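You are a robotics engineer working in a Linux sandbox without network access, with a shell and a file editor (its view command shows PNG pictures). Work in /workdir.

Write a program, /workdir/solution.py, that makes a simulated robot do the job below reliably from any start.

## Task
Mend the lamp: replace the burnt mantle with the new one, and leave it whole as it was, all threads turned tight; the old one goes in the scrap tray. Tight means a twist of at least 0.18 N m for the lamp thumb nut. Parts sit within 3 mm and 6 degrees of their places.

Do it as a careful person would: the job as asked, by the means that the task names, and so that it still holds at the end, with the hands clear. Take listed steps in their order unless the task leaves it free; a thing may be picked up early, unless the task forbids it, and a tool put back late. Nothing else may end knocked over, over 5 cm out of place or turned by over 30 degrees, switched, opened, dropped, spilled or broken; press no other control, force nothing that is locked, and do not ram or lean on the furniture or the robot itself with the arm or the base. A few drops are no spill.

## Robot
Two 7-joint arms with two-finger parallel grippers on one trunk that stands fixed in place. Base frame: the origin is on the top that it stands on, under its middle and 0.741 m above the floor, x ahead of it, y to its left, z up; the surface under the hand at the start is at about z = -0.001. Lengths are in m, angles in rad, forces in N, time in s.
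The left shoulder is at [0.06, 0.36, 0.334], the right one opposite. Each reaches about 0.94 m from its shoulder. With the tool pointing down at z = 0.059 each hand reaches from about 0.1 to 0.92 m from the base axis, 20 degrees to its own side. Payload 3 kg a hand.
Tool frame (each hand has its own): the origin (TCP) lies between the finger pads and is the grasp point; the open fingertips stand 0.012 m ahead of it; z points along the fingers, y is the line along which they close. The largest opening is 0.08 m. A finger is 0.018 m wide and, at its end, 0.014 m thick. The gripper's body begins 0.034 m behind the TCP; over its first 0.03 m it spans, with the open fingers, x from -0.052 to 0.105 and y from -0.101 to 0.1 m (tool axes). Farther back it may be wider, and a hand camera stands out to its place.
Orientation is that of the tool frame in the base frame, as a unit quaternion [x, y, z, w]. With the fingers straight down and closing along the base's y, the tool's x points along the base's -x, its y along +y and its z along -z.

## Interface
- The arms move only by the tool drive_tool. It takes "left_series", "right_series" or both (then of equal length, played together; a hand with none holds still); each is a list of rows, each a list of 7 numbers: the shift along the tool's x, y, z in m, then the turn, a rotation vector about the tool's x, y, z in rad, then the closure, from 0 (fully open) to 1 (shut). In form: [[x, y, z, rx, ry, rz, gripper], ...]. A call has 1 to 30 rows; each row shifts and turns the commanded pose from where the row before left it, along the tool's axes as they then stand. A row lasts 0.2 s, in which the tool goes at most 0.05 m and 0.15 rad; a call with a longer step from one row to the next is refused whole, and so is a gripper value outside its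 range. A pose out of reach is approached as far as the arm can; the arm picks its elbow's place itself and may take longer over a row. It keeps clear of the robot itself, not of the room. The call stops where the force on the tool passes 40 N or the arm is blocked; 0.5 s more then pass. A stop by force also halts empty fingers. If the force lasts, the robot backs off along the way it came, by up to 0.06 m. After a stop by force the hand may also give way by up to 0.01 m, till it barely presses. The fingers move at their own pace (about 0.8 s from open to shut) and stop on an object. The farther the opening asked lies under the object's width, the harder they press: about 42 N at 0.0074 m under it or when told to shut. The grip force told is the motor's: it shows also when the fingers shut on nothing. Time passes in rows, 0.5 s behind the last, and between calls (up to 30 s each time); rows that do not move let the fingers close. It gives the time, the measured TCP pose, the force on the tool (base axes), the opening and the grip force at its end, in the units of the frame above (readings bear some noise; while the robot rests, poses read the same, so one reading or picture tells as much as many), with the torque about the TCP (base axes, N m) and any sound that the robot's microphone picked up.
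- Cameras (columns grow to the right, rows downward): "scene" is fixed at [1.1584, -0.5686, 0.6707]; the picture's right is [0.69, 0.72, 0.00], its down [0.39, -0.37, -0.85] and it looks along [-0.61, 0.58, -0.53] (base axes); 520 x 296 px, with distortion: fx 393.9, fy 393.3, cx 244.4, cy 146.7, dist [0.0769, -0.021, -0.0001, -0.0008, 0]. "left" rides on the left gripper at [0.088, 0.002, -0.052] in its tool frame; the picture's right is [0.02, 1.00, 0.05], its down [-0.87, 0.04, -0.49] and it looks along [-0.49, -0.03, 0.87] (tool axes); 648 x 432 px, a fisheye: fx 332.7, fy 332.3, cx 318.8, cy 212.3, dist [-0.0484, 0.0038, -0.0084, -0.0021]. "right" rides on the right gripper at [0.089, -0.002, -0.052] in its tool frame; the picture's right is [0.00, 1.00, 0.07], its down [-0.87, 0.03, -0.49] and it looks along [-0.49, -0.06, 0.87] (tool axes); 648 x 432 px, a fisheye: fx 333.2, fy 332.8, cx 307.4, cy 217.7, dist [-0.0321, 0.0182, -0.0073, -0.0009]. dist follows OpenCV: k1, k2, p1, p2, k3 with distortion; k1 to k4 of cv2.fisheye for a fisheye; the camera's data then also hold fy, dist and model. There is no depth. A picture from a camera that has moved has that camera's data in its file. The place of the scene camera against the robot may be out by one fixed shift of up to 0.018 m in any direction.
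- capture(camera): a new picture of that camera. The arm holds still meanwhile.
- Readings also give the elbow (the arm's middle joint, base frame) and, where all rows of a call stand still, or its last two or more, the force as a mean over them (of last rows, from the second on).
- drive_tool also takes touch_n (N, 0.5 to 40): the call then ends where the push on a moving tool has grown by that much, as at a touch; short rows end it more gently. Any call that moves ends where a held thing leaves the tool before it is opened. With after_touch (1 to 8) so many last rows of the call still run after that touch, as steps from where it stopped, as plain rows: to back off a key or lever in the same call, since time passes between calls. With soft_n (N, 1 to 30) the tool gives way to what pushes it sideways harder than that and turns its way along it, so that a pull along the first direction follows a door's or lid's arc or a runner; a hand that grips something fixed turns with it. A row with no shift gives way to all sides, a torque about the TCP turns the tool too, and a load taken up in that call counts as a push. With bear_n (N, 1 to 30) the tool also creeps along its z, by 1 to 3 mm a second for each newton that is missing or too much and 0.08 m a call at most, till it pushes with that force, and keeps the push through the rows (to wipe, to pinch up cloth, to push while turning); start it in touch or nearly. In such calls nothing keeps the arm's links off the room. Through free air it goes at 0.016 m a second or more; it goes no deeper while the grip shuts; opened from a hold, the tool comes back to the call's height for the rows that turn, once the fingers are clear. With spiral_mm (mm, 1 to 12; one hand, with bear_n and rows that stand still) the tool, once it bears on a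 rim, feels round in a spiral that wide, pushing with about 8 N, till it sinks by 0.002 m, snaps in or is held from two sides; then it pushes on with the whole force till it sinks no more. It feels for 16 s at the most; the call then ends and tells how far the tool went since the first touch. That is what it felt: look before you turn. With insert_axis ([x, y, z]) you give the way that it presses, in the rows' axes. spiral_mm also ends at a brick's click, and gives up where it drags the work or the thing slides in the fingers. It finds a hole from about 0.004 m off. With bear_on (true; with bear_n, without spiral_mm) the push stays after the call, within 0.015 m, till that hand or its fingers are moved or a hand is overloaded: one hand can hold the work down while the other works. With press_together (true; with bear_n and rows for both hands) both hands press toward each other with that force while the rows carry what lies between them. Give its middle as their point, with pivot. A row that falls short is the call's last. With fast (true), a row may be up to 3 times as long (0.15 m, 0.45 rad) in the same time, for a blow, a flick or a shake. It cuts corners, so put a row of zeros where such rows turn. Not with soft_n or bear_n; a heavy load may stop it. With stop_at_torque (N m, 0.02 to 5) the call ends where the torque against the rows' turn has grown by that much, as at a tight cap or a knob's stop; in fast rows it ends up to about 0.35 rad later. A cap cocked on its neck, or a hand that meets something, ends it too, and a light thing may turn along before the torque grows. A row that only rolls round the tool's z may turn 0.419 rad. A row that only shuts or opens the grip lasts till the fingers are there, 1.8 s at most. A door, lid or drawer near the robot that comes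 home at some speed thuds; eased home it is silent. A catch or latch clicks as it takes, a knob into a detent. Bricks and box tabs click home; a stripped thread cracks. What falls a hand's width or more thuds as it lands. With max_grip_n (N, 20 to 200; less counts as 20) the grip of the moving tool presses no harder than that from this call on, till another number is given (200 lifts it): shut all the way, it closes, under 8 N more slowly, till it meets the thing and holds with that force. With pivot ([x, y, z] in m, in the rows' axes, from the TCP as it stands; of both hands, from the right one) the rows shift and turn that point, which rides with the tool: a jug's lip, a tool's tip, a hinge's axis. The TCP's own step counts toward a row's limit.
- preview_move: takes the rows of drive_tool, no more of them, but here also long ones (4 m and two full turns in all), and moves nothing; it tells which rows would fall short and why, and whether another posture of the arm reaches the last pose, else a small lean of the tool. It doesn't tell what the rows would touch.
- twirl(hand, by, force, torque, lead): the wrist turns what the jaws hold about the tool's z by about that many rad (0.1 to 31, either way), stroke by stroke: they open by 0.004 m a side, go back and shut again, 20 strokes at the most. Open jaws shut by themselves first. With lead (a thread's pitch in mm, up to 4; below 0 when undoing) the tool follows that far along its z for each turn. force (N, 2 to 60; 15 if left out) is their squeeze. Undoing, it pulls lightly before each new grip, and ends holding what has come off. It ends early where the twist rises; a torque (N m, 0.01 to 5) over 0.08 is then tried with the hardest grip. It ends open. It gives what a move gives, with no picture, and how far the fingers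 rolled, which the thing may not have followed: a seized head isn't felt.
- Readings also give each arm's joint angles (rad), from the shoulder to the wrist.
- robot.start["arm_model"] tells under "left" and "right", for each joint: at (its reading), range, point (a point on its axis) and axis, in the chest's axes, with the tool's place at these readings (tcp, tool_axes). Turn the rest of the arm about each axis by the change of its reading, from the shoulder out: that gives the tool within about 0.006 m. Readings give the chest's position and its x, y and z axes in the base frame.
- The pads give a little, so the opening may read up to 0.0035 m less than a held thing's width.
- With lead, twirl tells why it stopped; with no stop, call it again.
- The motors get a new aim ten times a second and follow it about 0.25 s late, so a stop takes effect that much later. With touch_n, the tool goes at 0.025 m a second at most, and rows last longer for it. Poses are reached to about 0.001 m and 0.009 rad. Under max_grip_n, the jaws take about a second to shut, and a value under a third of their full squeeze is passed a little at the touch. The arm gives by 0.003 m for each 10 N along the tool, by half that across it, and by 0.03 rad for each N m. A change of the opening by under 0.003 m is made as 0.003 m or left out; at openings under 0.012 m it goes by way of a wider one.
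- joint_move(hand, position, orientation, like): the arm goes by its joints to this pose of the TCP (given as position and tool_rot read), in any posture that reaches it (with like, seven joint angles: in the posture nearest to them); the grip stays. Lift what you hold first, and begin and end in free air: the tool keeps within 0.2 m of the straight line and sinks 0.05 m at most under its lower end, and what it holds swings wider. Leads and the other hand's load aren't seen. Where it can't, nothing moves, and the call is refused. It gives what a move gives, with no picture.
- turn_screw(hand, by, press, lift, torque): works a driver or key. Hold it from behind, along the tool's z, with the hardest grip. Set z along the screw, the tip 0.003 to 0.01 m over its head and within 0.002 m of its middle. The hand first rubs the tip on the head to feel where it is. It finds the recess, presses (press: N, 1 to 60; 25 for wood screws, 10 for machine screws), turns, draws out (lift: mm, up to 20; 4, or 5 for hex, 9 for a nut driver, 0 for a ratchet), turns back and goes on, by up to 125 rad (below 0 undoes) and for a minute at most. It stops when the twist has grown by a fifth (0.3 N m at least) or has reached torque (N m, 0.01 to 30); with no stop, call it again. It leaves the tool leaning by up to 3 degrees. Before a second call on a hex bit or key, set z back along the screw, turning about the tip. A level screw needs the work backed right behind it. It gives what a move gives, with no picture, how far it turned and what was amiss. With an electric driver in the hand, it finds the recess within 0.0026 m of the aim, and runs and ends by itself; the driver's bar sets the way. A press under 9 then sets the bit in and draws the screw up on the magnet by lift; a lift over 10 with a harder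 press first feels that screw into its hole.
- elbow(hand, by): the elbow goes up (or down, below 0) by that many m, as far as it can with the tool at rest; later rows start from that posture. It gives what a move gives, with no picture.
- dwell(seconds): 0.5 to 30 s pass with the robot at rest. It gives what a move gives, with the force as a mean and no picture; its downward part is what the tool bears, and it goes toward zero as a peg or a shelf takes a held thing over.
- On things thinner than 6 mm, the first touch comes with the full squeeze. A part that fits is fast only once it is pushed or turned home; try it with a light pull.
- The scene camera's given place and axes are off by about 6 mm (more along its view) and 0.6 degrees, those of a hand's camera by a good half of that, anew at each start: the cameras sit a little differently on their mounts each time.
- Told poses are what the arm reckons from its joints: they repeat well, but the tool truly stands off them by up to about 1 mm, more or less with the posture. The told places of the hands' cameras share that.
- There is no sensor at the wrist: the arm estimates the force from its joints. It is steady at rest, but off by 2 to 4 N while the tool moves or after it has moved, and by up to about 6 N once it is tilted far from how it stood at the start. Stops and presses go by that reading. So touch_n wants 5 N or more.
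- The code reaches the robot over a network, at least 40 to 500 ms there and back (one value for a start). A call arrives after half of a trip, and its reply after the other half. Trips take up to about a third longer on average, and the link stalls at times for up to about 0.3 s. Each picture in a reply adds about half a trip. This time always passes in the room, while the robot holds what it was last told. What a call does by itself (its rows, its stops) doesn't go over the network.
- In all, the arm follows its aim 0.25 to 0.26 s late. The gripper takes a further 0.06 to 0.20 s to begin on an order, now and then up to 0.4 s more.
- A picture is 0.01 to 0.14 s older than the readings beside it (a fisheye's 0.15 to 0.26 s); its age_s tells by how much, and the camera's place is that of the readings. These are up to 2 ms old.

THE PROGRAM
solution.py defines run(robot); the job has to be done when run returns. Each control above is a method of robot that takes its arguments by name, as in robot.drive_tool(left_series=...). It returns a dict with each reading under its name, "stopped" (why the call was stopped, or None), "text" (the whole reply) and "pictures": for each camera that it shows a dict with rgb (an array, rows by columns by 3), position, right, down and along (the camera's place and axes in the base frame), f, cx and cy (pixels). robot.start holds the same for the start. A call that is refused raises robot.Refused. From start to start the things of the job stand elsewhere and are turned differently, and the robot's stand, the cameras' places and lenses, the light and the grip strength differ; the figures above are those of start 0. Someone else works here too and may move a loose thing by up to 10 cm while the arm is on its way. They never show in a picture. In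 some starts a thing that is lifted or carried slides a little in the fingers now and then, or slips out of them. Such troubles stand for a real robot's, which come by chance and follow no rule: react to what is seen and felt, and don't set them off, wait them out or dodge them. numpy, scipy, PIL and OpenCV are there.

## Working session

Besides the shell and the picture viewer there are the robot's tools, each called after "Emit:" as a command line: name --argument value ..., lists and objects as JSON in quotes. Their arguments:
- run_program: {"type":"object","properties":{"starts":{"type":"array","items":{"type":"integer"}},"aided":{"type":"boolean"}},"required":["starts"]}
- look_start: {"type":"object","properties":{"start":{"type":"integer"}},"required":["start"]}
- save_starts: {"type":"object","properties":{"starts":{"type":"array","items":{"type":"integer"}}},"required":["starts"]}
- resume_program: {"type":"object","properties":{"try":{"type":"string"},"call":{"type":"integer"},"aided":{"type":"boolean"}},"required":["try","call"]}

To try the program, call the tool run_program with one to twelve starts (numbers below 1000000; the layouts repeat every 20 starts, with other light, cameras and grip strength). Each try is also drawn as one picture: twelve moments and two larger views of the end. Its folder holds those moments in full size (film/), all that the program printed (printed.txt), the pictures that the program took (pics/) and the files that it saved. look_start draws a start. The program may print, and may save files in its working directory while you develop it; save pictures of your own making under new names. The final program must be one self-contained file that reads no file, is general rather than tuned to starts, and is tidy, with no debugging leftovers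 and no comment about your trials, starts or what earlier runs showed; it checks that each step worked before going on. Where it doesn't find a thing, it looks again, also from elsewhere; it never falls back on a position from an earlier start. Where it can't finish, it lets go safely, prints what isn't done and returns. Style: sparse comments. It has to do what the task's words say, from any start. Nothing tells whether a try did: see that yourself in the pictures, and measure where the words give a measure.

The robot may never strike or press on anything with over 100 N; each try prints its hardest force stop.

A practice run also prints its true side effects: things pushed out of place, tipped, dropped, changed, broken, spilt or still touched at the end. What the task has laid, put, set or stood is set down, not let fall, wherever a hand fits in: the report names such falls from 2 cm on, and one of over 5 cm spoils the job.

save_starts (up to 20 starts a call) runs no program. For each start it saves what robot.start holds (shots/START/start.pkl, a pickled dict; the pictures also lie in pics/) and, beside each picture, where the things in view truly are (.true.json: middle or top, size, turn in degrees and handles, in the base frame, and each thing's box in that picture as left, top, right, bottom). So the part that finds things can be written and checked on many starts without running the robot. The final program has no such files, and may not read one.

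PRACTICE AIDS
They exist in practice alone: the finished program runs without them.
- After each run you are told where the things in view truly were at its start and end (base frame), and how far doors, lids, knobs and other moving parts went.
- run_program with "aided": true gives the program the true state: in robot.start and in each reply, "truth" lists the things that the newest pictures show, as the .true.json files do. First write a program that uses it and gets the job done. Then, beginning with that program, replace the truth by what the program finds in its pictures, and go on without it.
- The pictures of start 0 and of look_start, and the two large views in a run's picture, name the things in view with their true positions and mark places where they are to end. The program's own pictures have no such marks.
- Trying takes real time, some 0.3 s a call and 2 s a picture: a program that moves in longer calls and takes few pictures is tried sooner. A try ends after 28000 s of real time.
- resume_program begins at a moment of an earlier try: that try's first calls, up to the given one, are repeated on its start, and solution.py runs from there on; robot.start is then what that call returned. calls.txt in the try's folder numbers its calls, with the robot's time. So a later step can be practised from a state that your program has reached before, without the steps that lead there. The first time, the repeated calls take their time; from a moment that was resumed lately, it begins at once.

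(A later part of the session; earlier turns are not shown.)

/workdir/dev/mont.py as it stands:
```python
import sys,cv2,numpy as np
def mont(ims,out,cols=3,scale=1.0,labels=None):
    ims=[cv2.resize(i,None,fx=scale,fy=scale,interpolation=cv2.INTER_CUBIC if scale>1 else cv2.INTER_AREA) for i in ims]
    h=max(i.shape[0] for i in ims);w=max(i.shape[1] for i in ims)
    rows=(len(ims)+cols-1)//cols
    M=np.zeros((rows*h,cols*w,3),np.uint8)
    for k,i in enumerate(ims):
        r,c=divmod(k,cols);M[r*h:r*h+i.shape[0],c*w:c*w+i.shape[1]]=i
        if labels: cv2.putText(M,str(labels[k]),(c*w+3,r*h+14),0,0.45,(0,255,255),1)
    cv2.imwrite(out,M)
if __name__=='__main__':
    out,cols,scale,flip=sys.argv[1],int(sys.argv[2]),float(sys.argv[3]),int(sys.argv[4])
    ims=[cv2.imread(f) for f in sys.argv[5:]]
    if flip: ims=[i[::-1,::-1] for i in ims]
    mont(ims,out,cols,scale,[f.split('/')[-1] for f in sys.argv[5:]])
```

View /workdir/v/a.png

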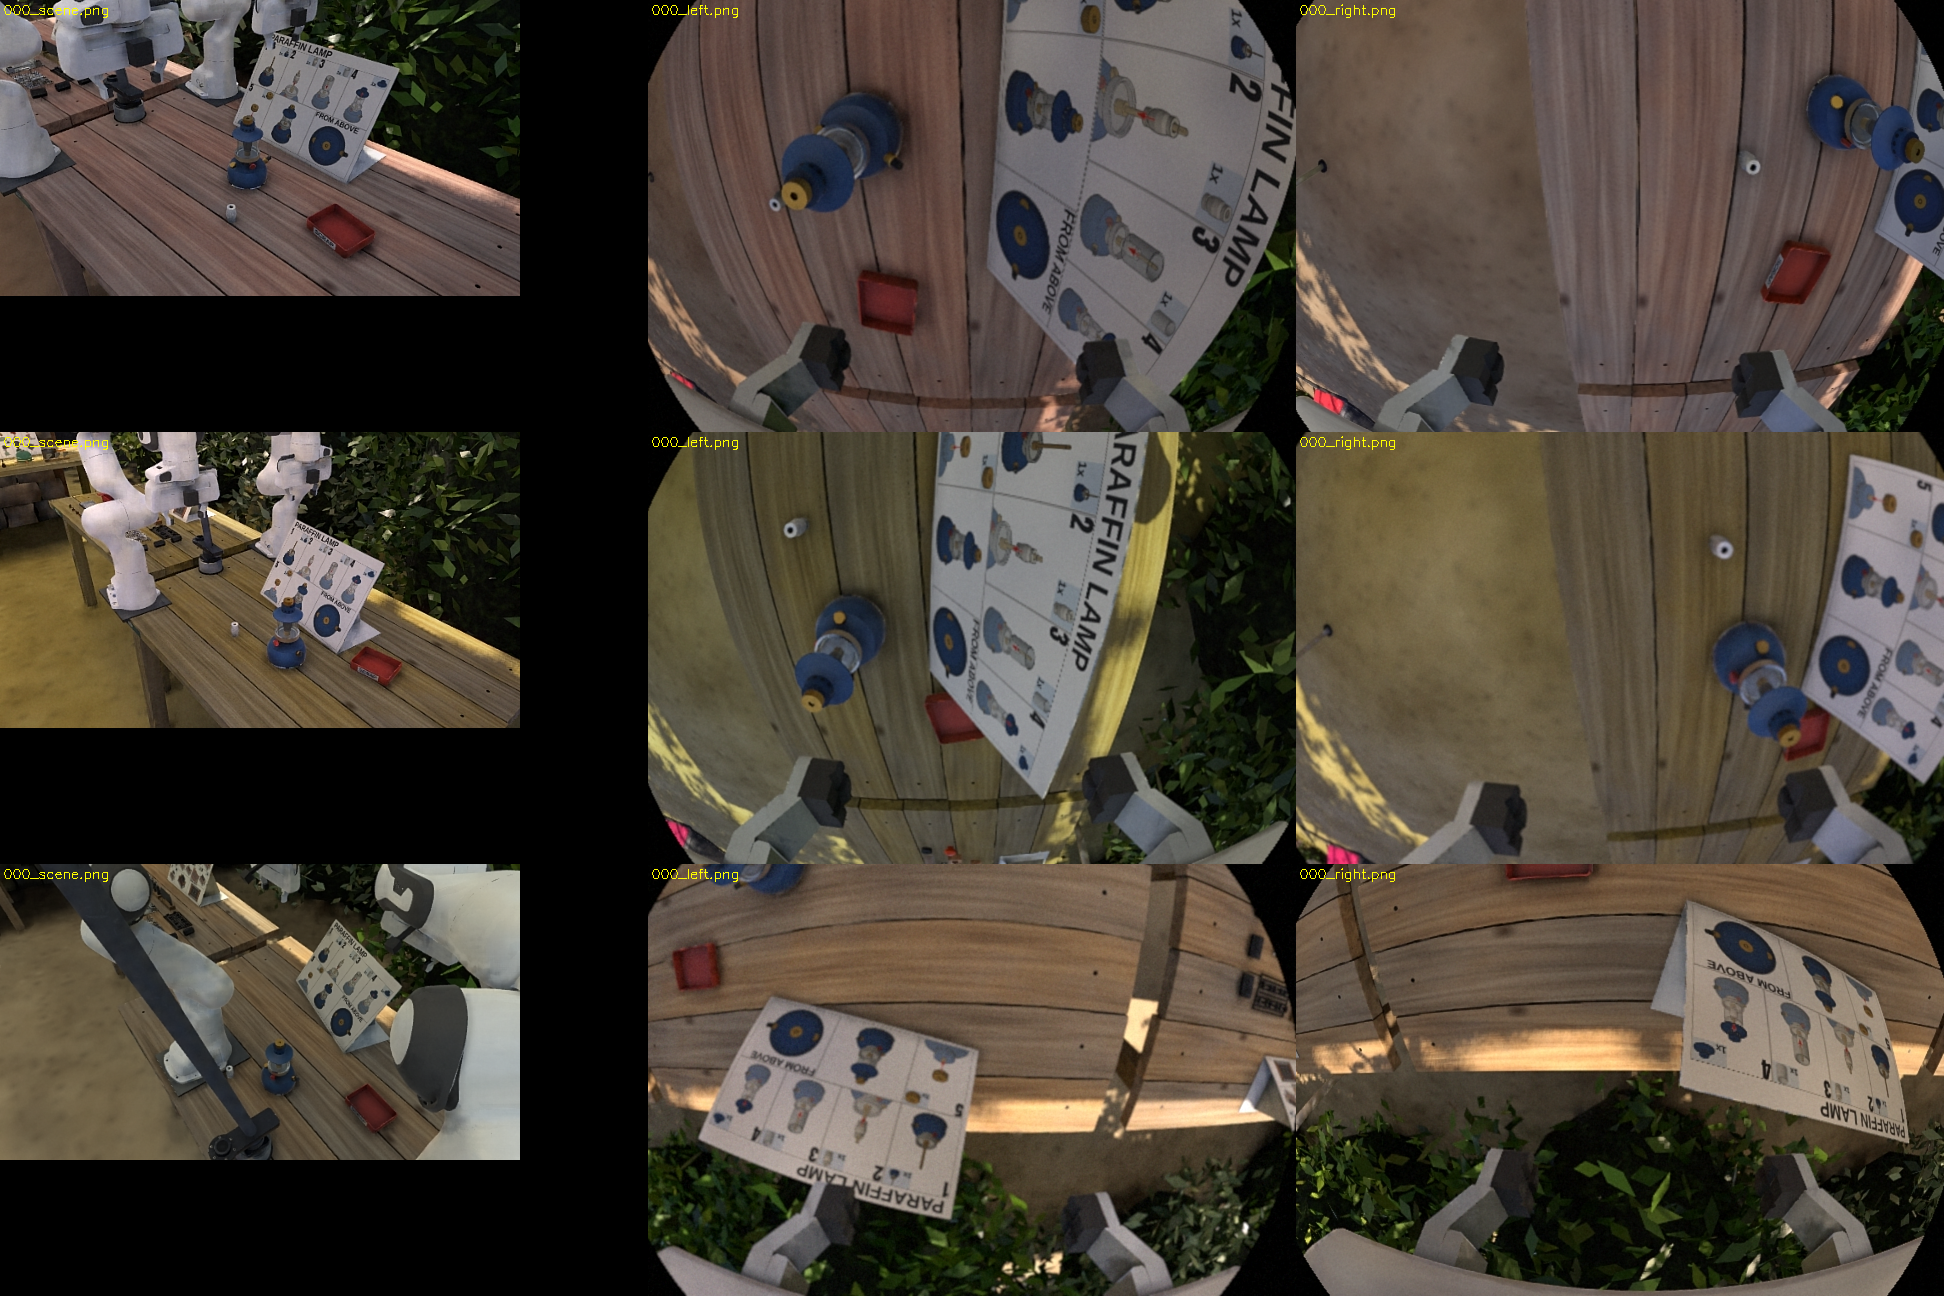

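```bash
cd /workdir && python3 dev/mont.py v/a.png 3 1.0 0 runs/005_start0/pics/*right.png runs/005_start0/pics/077_left.png; python3 dev/mont.py v/b.png 4 0.75 0 runs/006_start0/pics/*right.png
```

```text
(no output)
```

View /workdir/v/a.png

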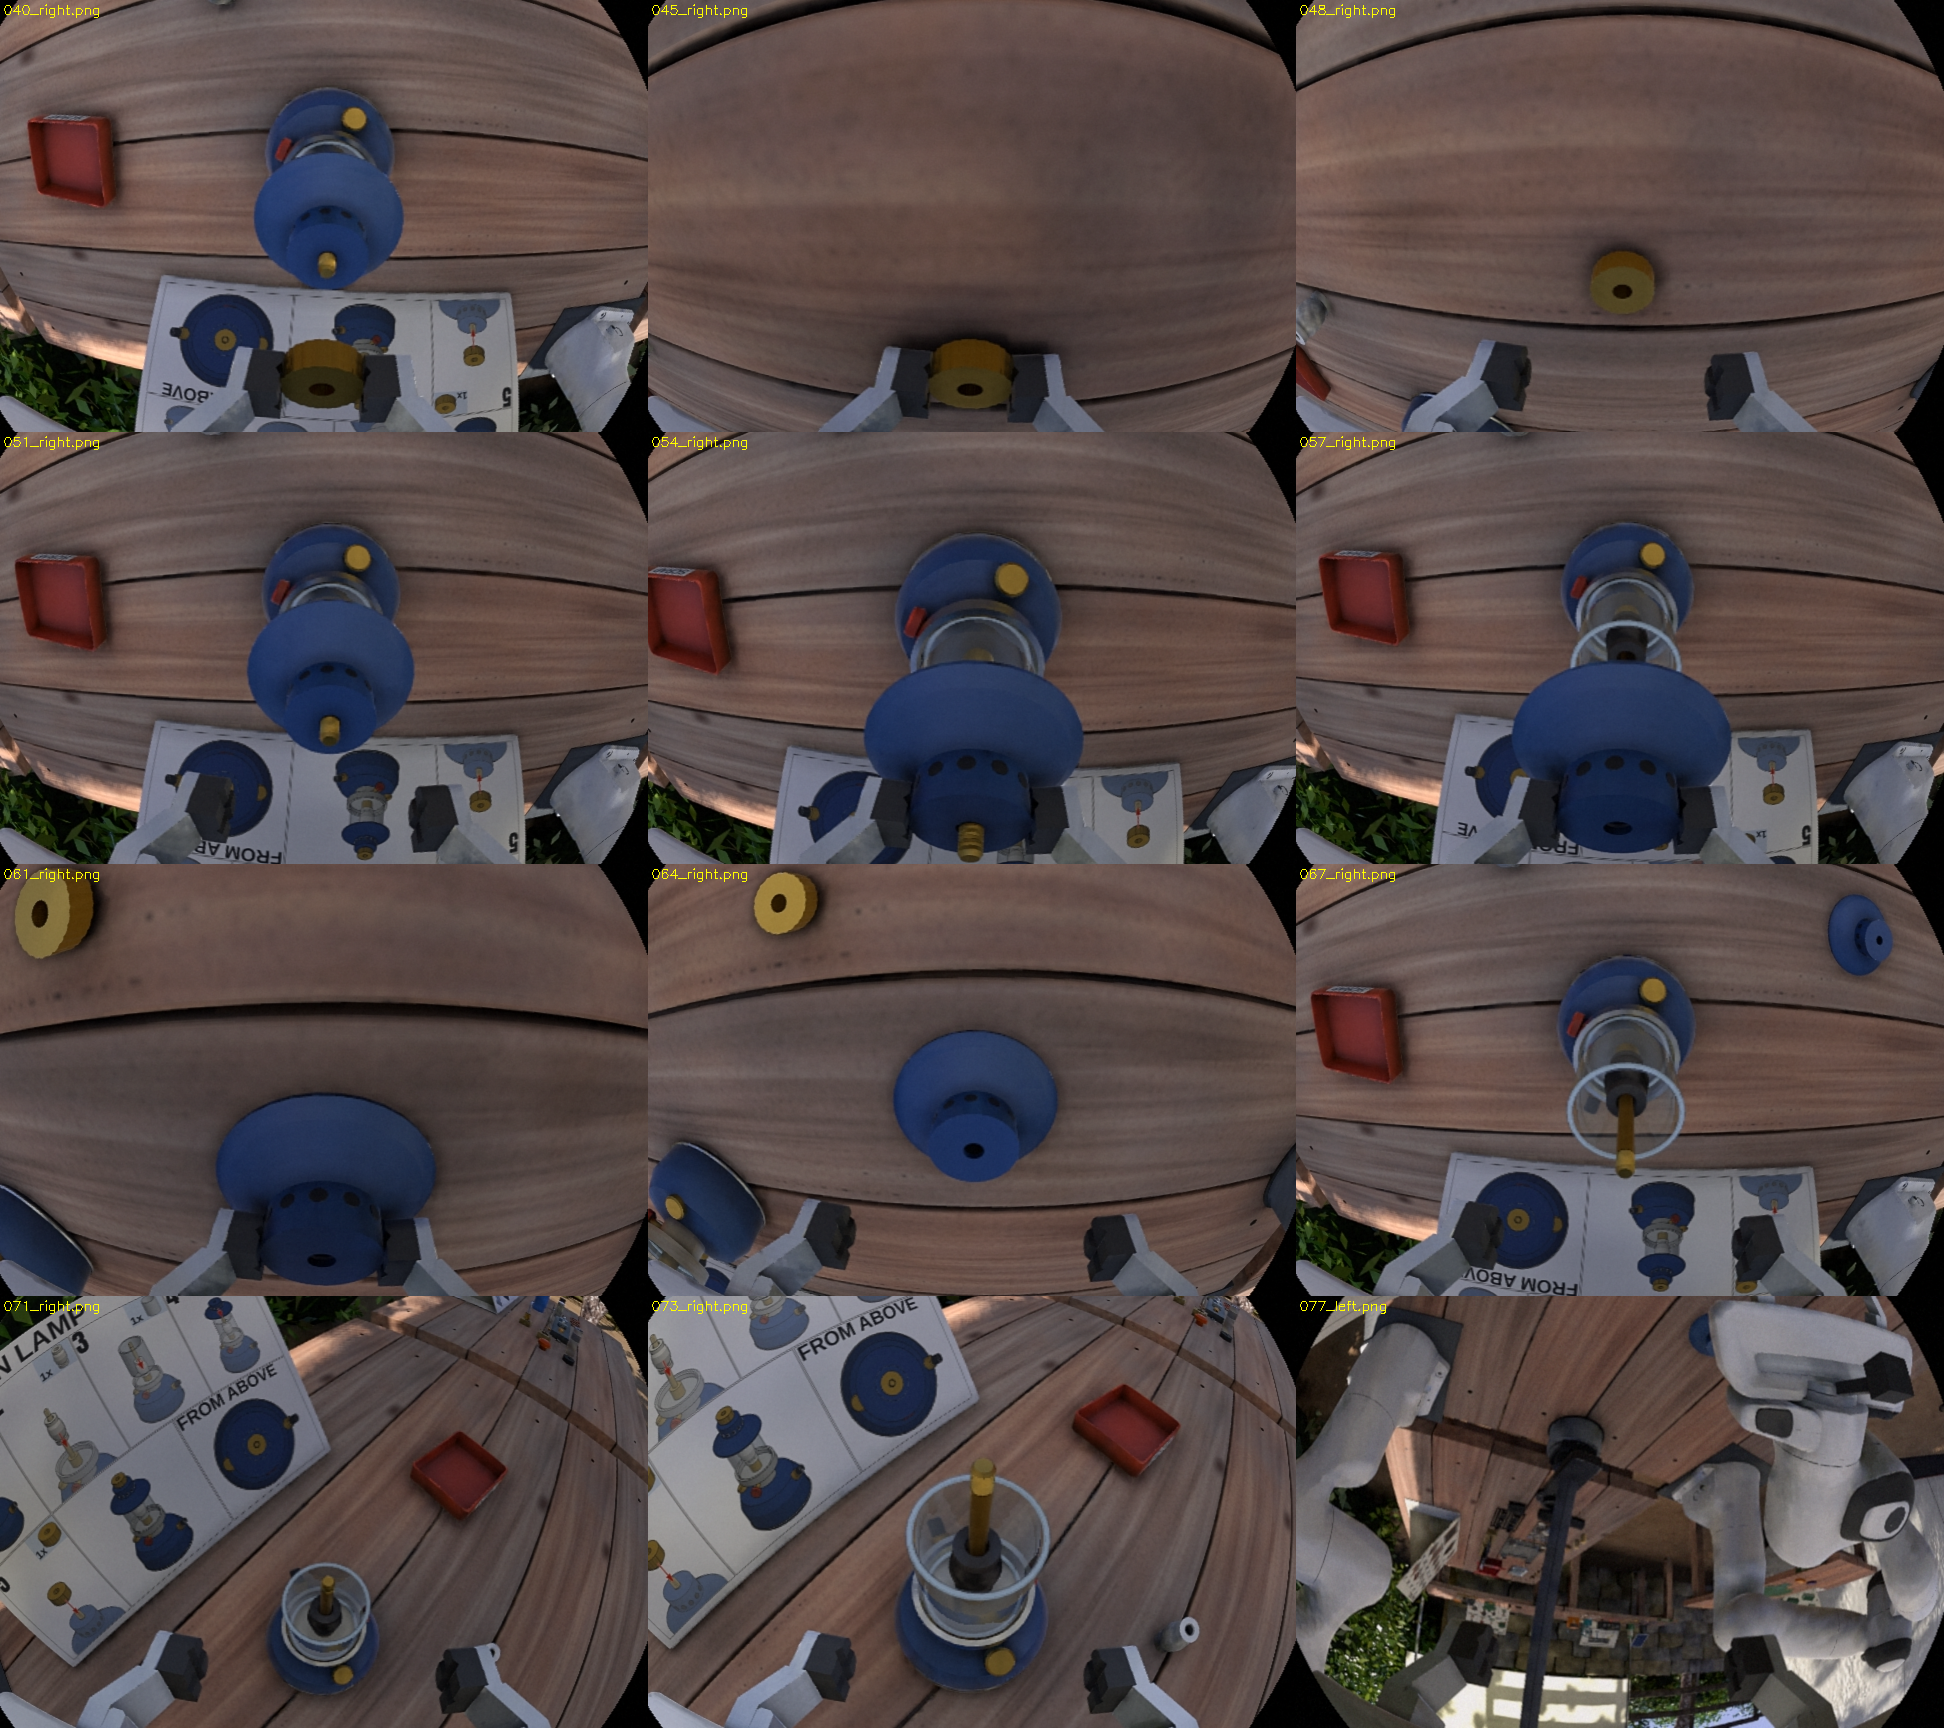

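View /workdir/v/b.png

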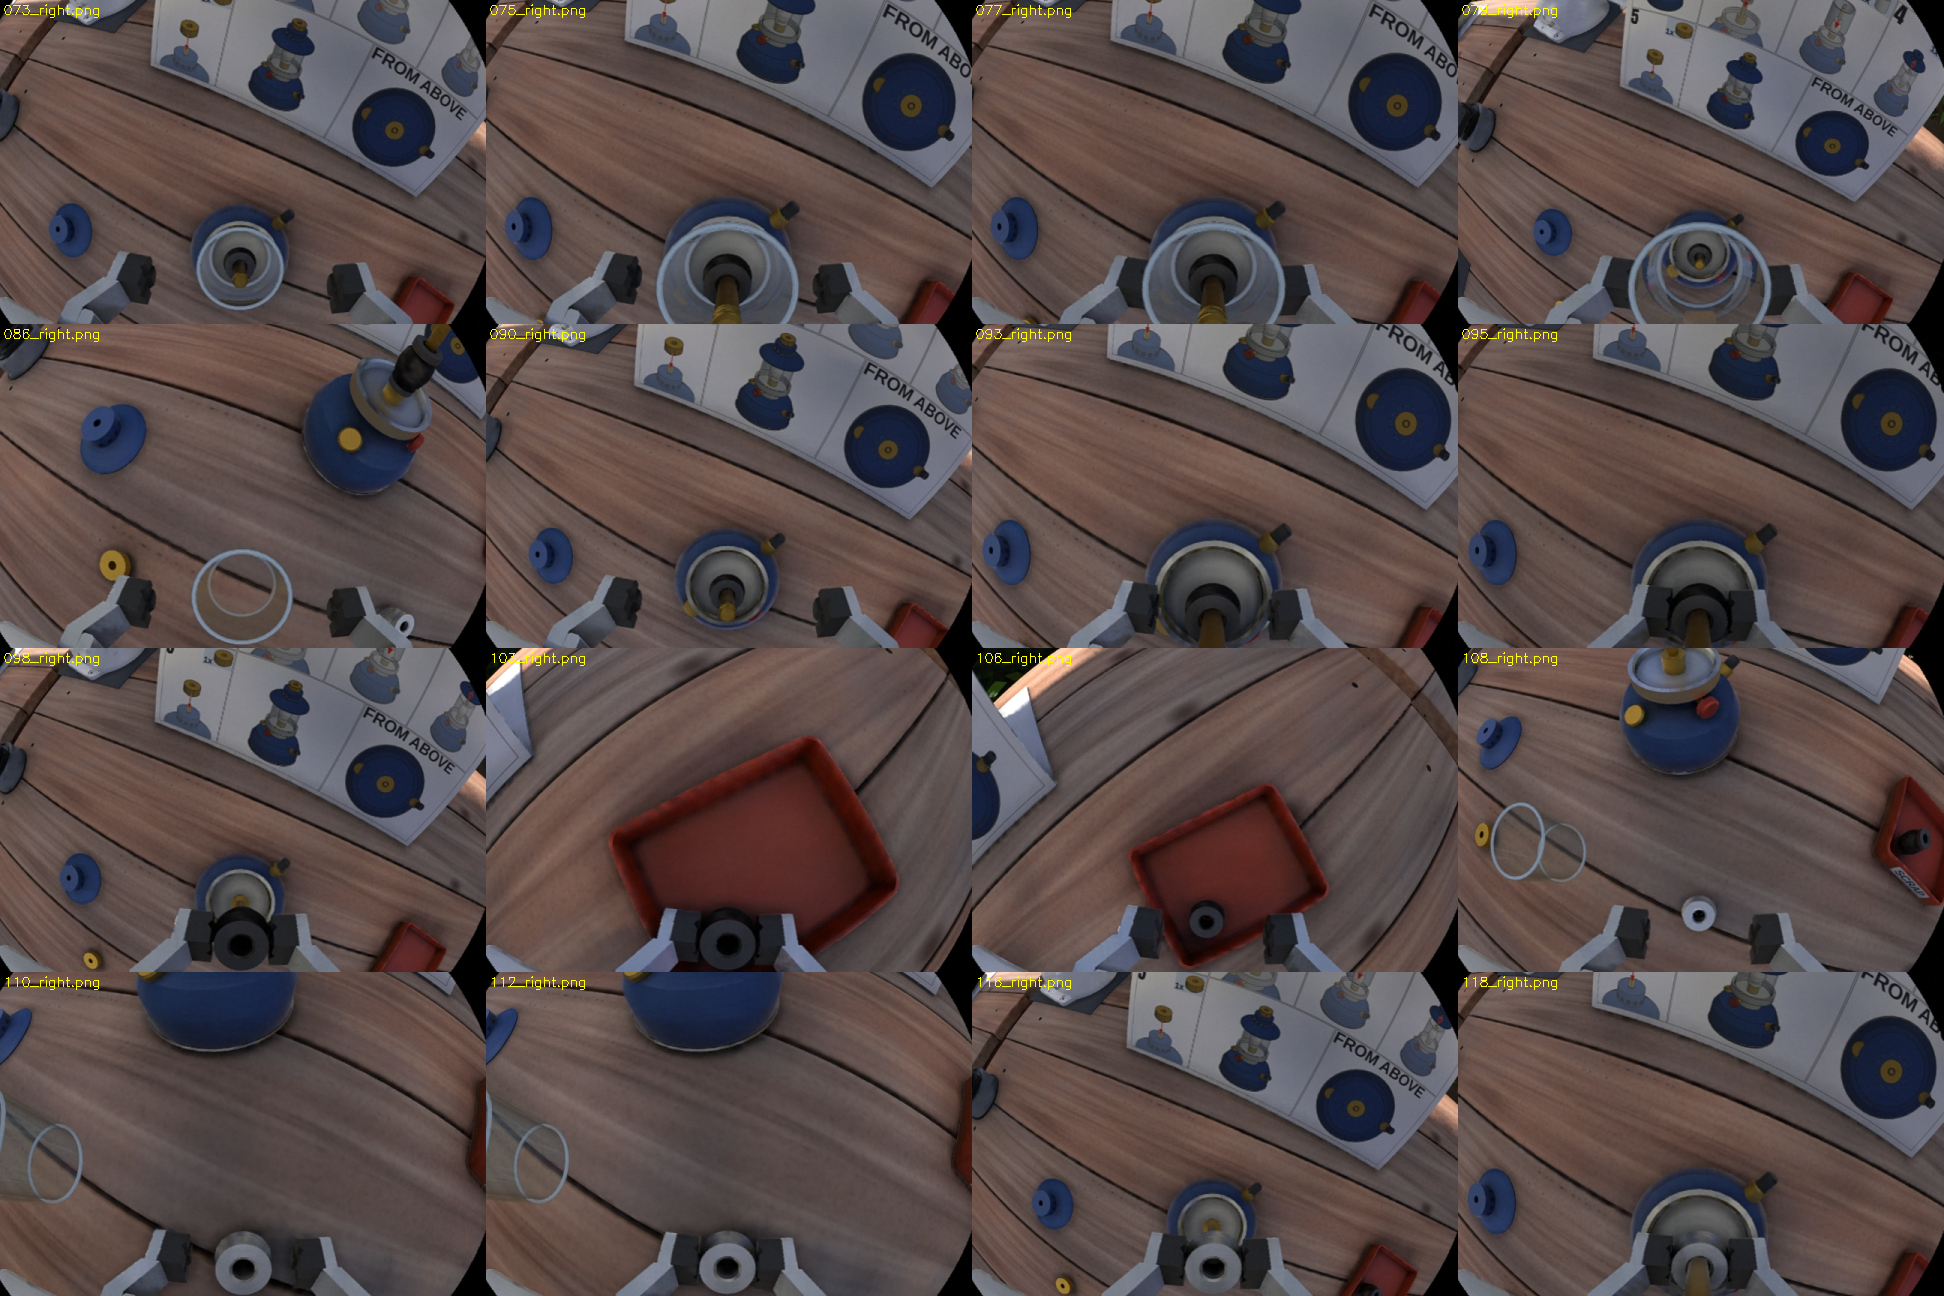

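```bash
cd /workdir && cut -c1-150 runs/010_start0/printed.txt | head -50; grep -n -i "twirl" runs/*/calls.txt | head -5 | cut -c1-200; grep -h -i "come off" runs/*/printed.txt | head -2 | cut -c1-900
```

```text
fwd  0.1861 yaw -74.3 2.0 0.03 141.0 66.0 66.0 [0.54, 0.044] 
fwd  0.1855 yaw -74.5 -1.0 0.29 266.0 66.0 66.0 [0.54, 0.044] 
fwd  0.1844 yaw 19.7 0.4 0.27 125.0 66.0 66.0 [0.54, 0.044] 
shut 0.1879 yaw 160.7 -1.0 -0.03 125.0 66.0 66.0 [0.54, 0.044] 
bear 0.1878 yaw 160.5 15.8 -0.07 125.0 66.0 66.0 [0.54, 0.044] 
f 0.1877 yaw 159.3 14.5 0.09 124.0 66.0 66.0 [0.54, 0.044] 
f 0.1875 yaw 158.2 17.2 0.2 123.0 66.0 66.0 [0.541, 0.045] 
f 0.1873 yaw 156.6 14.5 0.14 122.0 66.0 66.0 [0.54, 0.044] 
f 0.1872 yaw 155.0 13.5 0.22 121.0 66.0 66.0 [0.54, 0.044] 
f 0.187 yaw 153.9 14.8 0.34 120.0 66.0 66.0 [0.54, 0.044] 
f 0.1868 yaw 152.3 14.9 0.3 120.0 66.0 66.0 [0.54, 0.045] 
f 0.1866 yaw 151.4 15.0 0.09 120.0 66.0 66.0 [0.54, 0.045] 
f 0.186 yaw 149.7 15.4 0.2 119.0 66.0 66.0 [0.54, 0.045] 
f 0.1858 yaw 148.4 12.8 0.23 119.0 66.0 66.0 [0.54, 0.045] 
f 0.1856 yaw 147.2 14.7 0.21 119.0 66.0 66.0 [0.54, 0.045] 
f 0.1855 yaw 145.6 13.5 0.15 119.0 66.0 66.0 [0.54, 0.045] 
f 0.1855 yaw 144.4 15.3 0.1 119.0 66.0 66.0 [0.54, 0.045] 
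f 0.1855 yaw 143.1 15.0 0.05 119.0 66.0 66.0 [0.54, 0.045] 
f 0.1855 yaw 141.4 15.5 0.16 118.0 66.0 66.0 [0.54, 0.045] 
f 0.1855 yaw 140.0 13.2 0.13 117.0 66.0 65.0 [0.54, 0.045] 
f 0.1855 yaw 138.9 15.0 0.13 116.0 66.0 65.0 [0.54, 0.045] 
f 0.1855 yaw 137.3 14.2 0.26 115.0 66.0 65.0 [0.54, 0.045] 
f 0.1855 yaw 135.9 16.0 0.18 114.0 66.0 65.0 [0.54, 0.045] 
f 0.1855 yaw 135.1 14.7 0.26 113.0 66.0 65.0 [0.54, 0.045] 
f 0.1855 yaw 133.6 15.9 0.3 112.0 65.0 65.0 [0.54, 0.045] 
f 0.1855 yaw 131.8 16.4 0.34 111.0 65.0 65.0 [0.54, 0.045] 
f 0.1855 yaw 130.6 15.6 0.42 110.0 65.0 65.0 [0.54, 0.045] 
f 0.1855 yaw 129.4 15.0 0.3 109.0 65.0 65.0 [0.54, 0.045] 
f 0.1855 yaw 128.0 13.8 0.35 107.0 65.0 65.0 [0.54, 0.045] 
f 0.1855 yaw 126.7 14.4 0.39 106.0 65.0 65.0 [0.54, 0.045] 
f 0.1855 yaw 125.3 14.7 0.36 105.0 65.0 65.0 [0.54, 0.045] 
f 0.1855 yaw 123.9 16.0 0.38 104.0 65.0 65.0 [0.54, 0.045] 
f 0.1855 yaw 122.6 14.5 0.46 103.0 65.0 65.0 [0.54, 0.045] 
f 0.1855 yaw 121.4 14.1 0.42 102.0 65.0 64.0 [0.539, 0.046] 
f 0.1857 yaw 119.9 14.0 0.55 102.0 64.0 64.0 [0.539, 0.046] 
f 0.1857 yaw 118.8 15.0 0.37 101.0 64.0 63.0 [0.539, 0.046] 
f 0.1857 yaw 117.4 13.8 0.59 100.0 64.0 63.0 [0.539, 0.046] 
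f 0.1857 yaw 116.0 16.4 0.53 100.0 63.0 63.0 [0.539, 0.047] 
f 0.1857 yaw 114.7 16.0 0.51 99.0 63.0 63.0 [0.539, 0.047] 
f 0.1857 yaw 113.3 15.6 0.64 98.0 63.0 63.0 [0.539, 0.047] 
f 0.1857 yaw 112.2 14.8 0.72 97.0 63.0 63.0 [0.539, 0.047] 
f 0.1857 yaw 110.8 14.4 0.57 96.0 63.0 63.0 [0.539, 0.047] 
f 0.1857 yaw 109.1 15.0 0.7 95.0 63.0 63.0 [0.539, 0.047] 
f 0.1853 yaw 107.5 15.7 0.47 94.0 63.0 62.0 [0.539, 0.047] 
f 0.1853 yaw 106.5 16.6 0.59 93.0 63.0 62.0 [0.539, 0.047] 
open 0.1852 yaw 106.5 -0.2 0.16 94.0 62.0 62.0 [0.539, 0.047] 
runs/003_start0/calls.txt:13:13 54.3 s twirl
runs/003_start0/calls.txt:15:15 90.9 s twirl
runs/003_start0/calls.txt:17:17 126.9 s twirl
runs/003_start0/calls.txt:19:19 163.6 s twirl
runs/003_start0/calls.txt:21:21 200.6 s twirl
t: 293.0 | right_position: [0.539, 0.0449, 0.2007] | right_wrist_force: [-1.5, -1.3, -0.7] | right_wrist_torque: [0.38, -0.25, 0.14] | right_width: 0.0249 | right_gripper_force: 20.7 | fingers rolled: -2.967 | strokes: 2 | stopped: it has come off its thread and is still held
```

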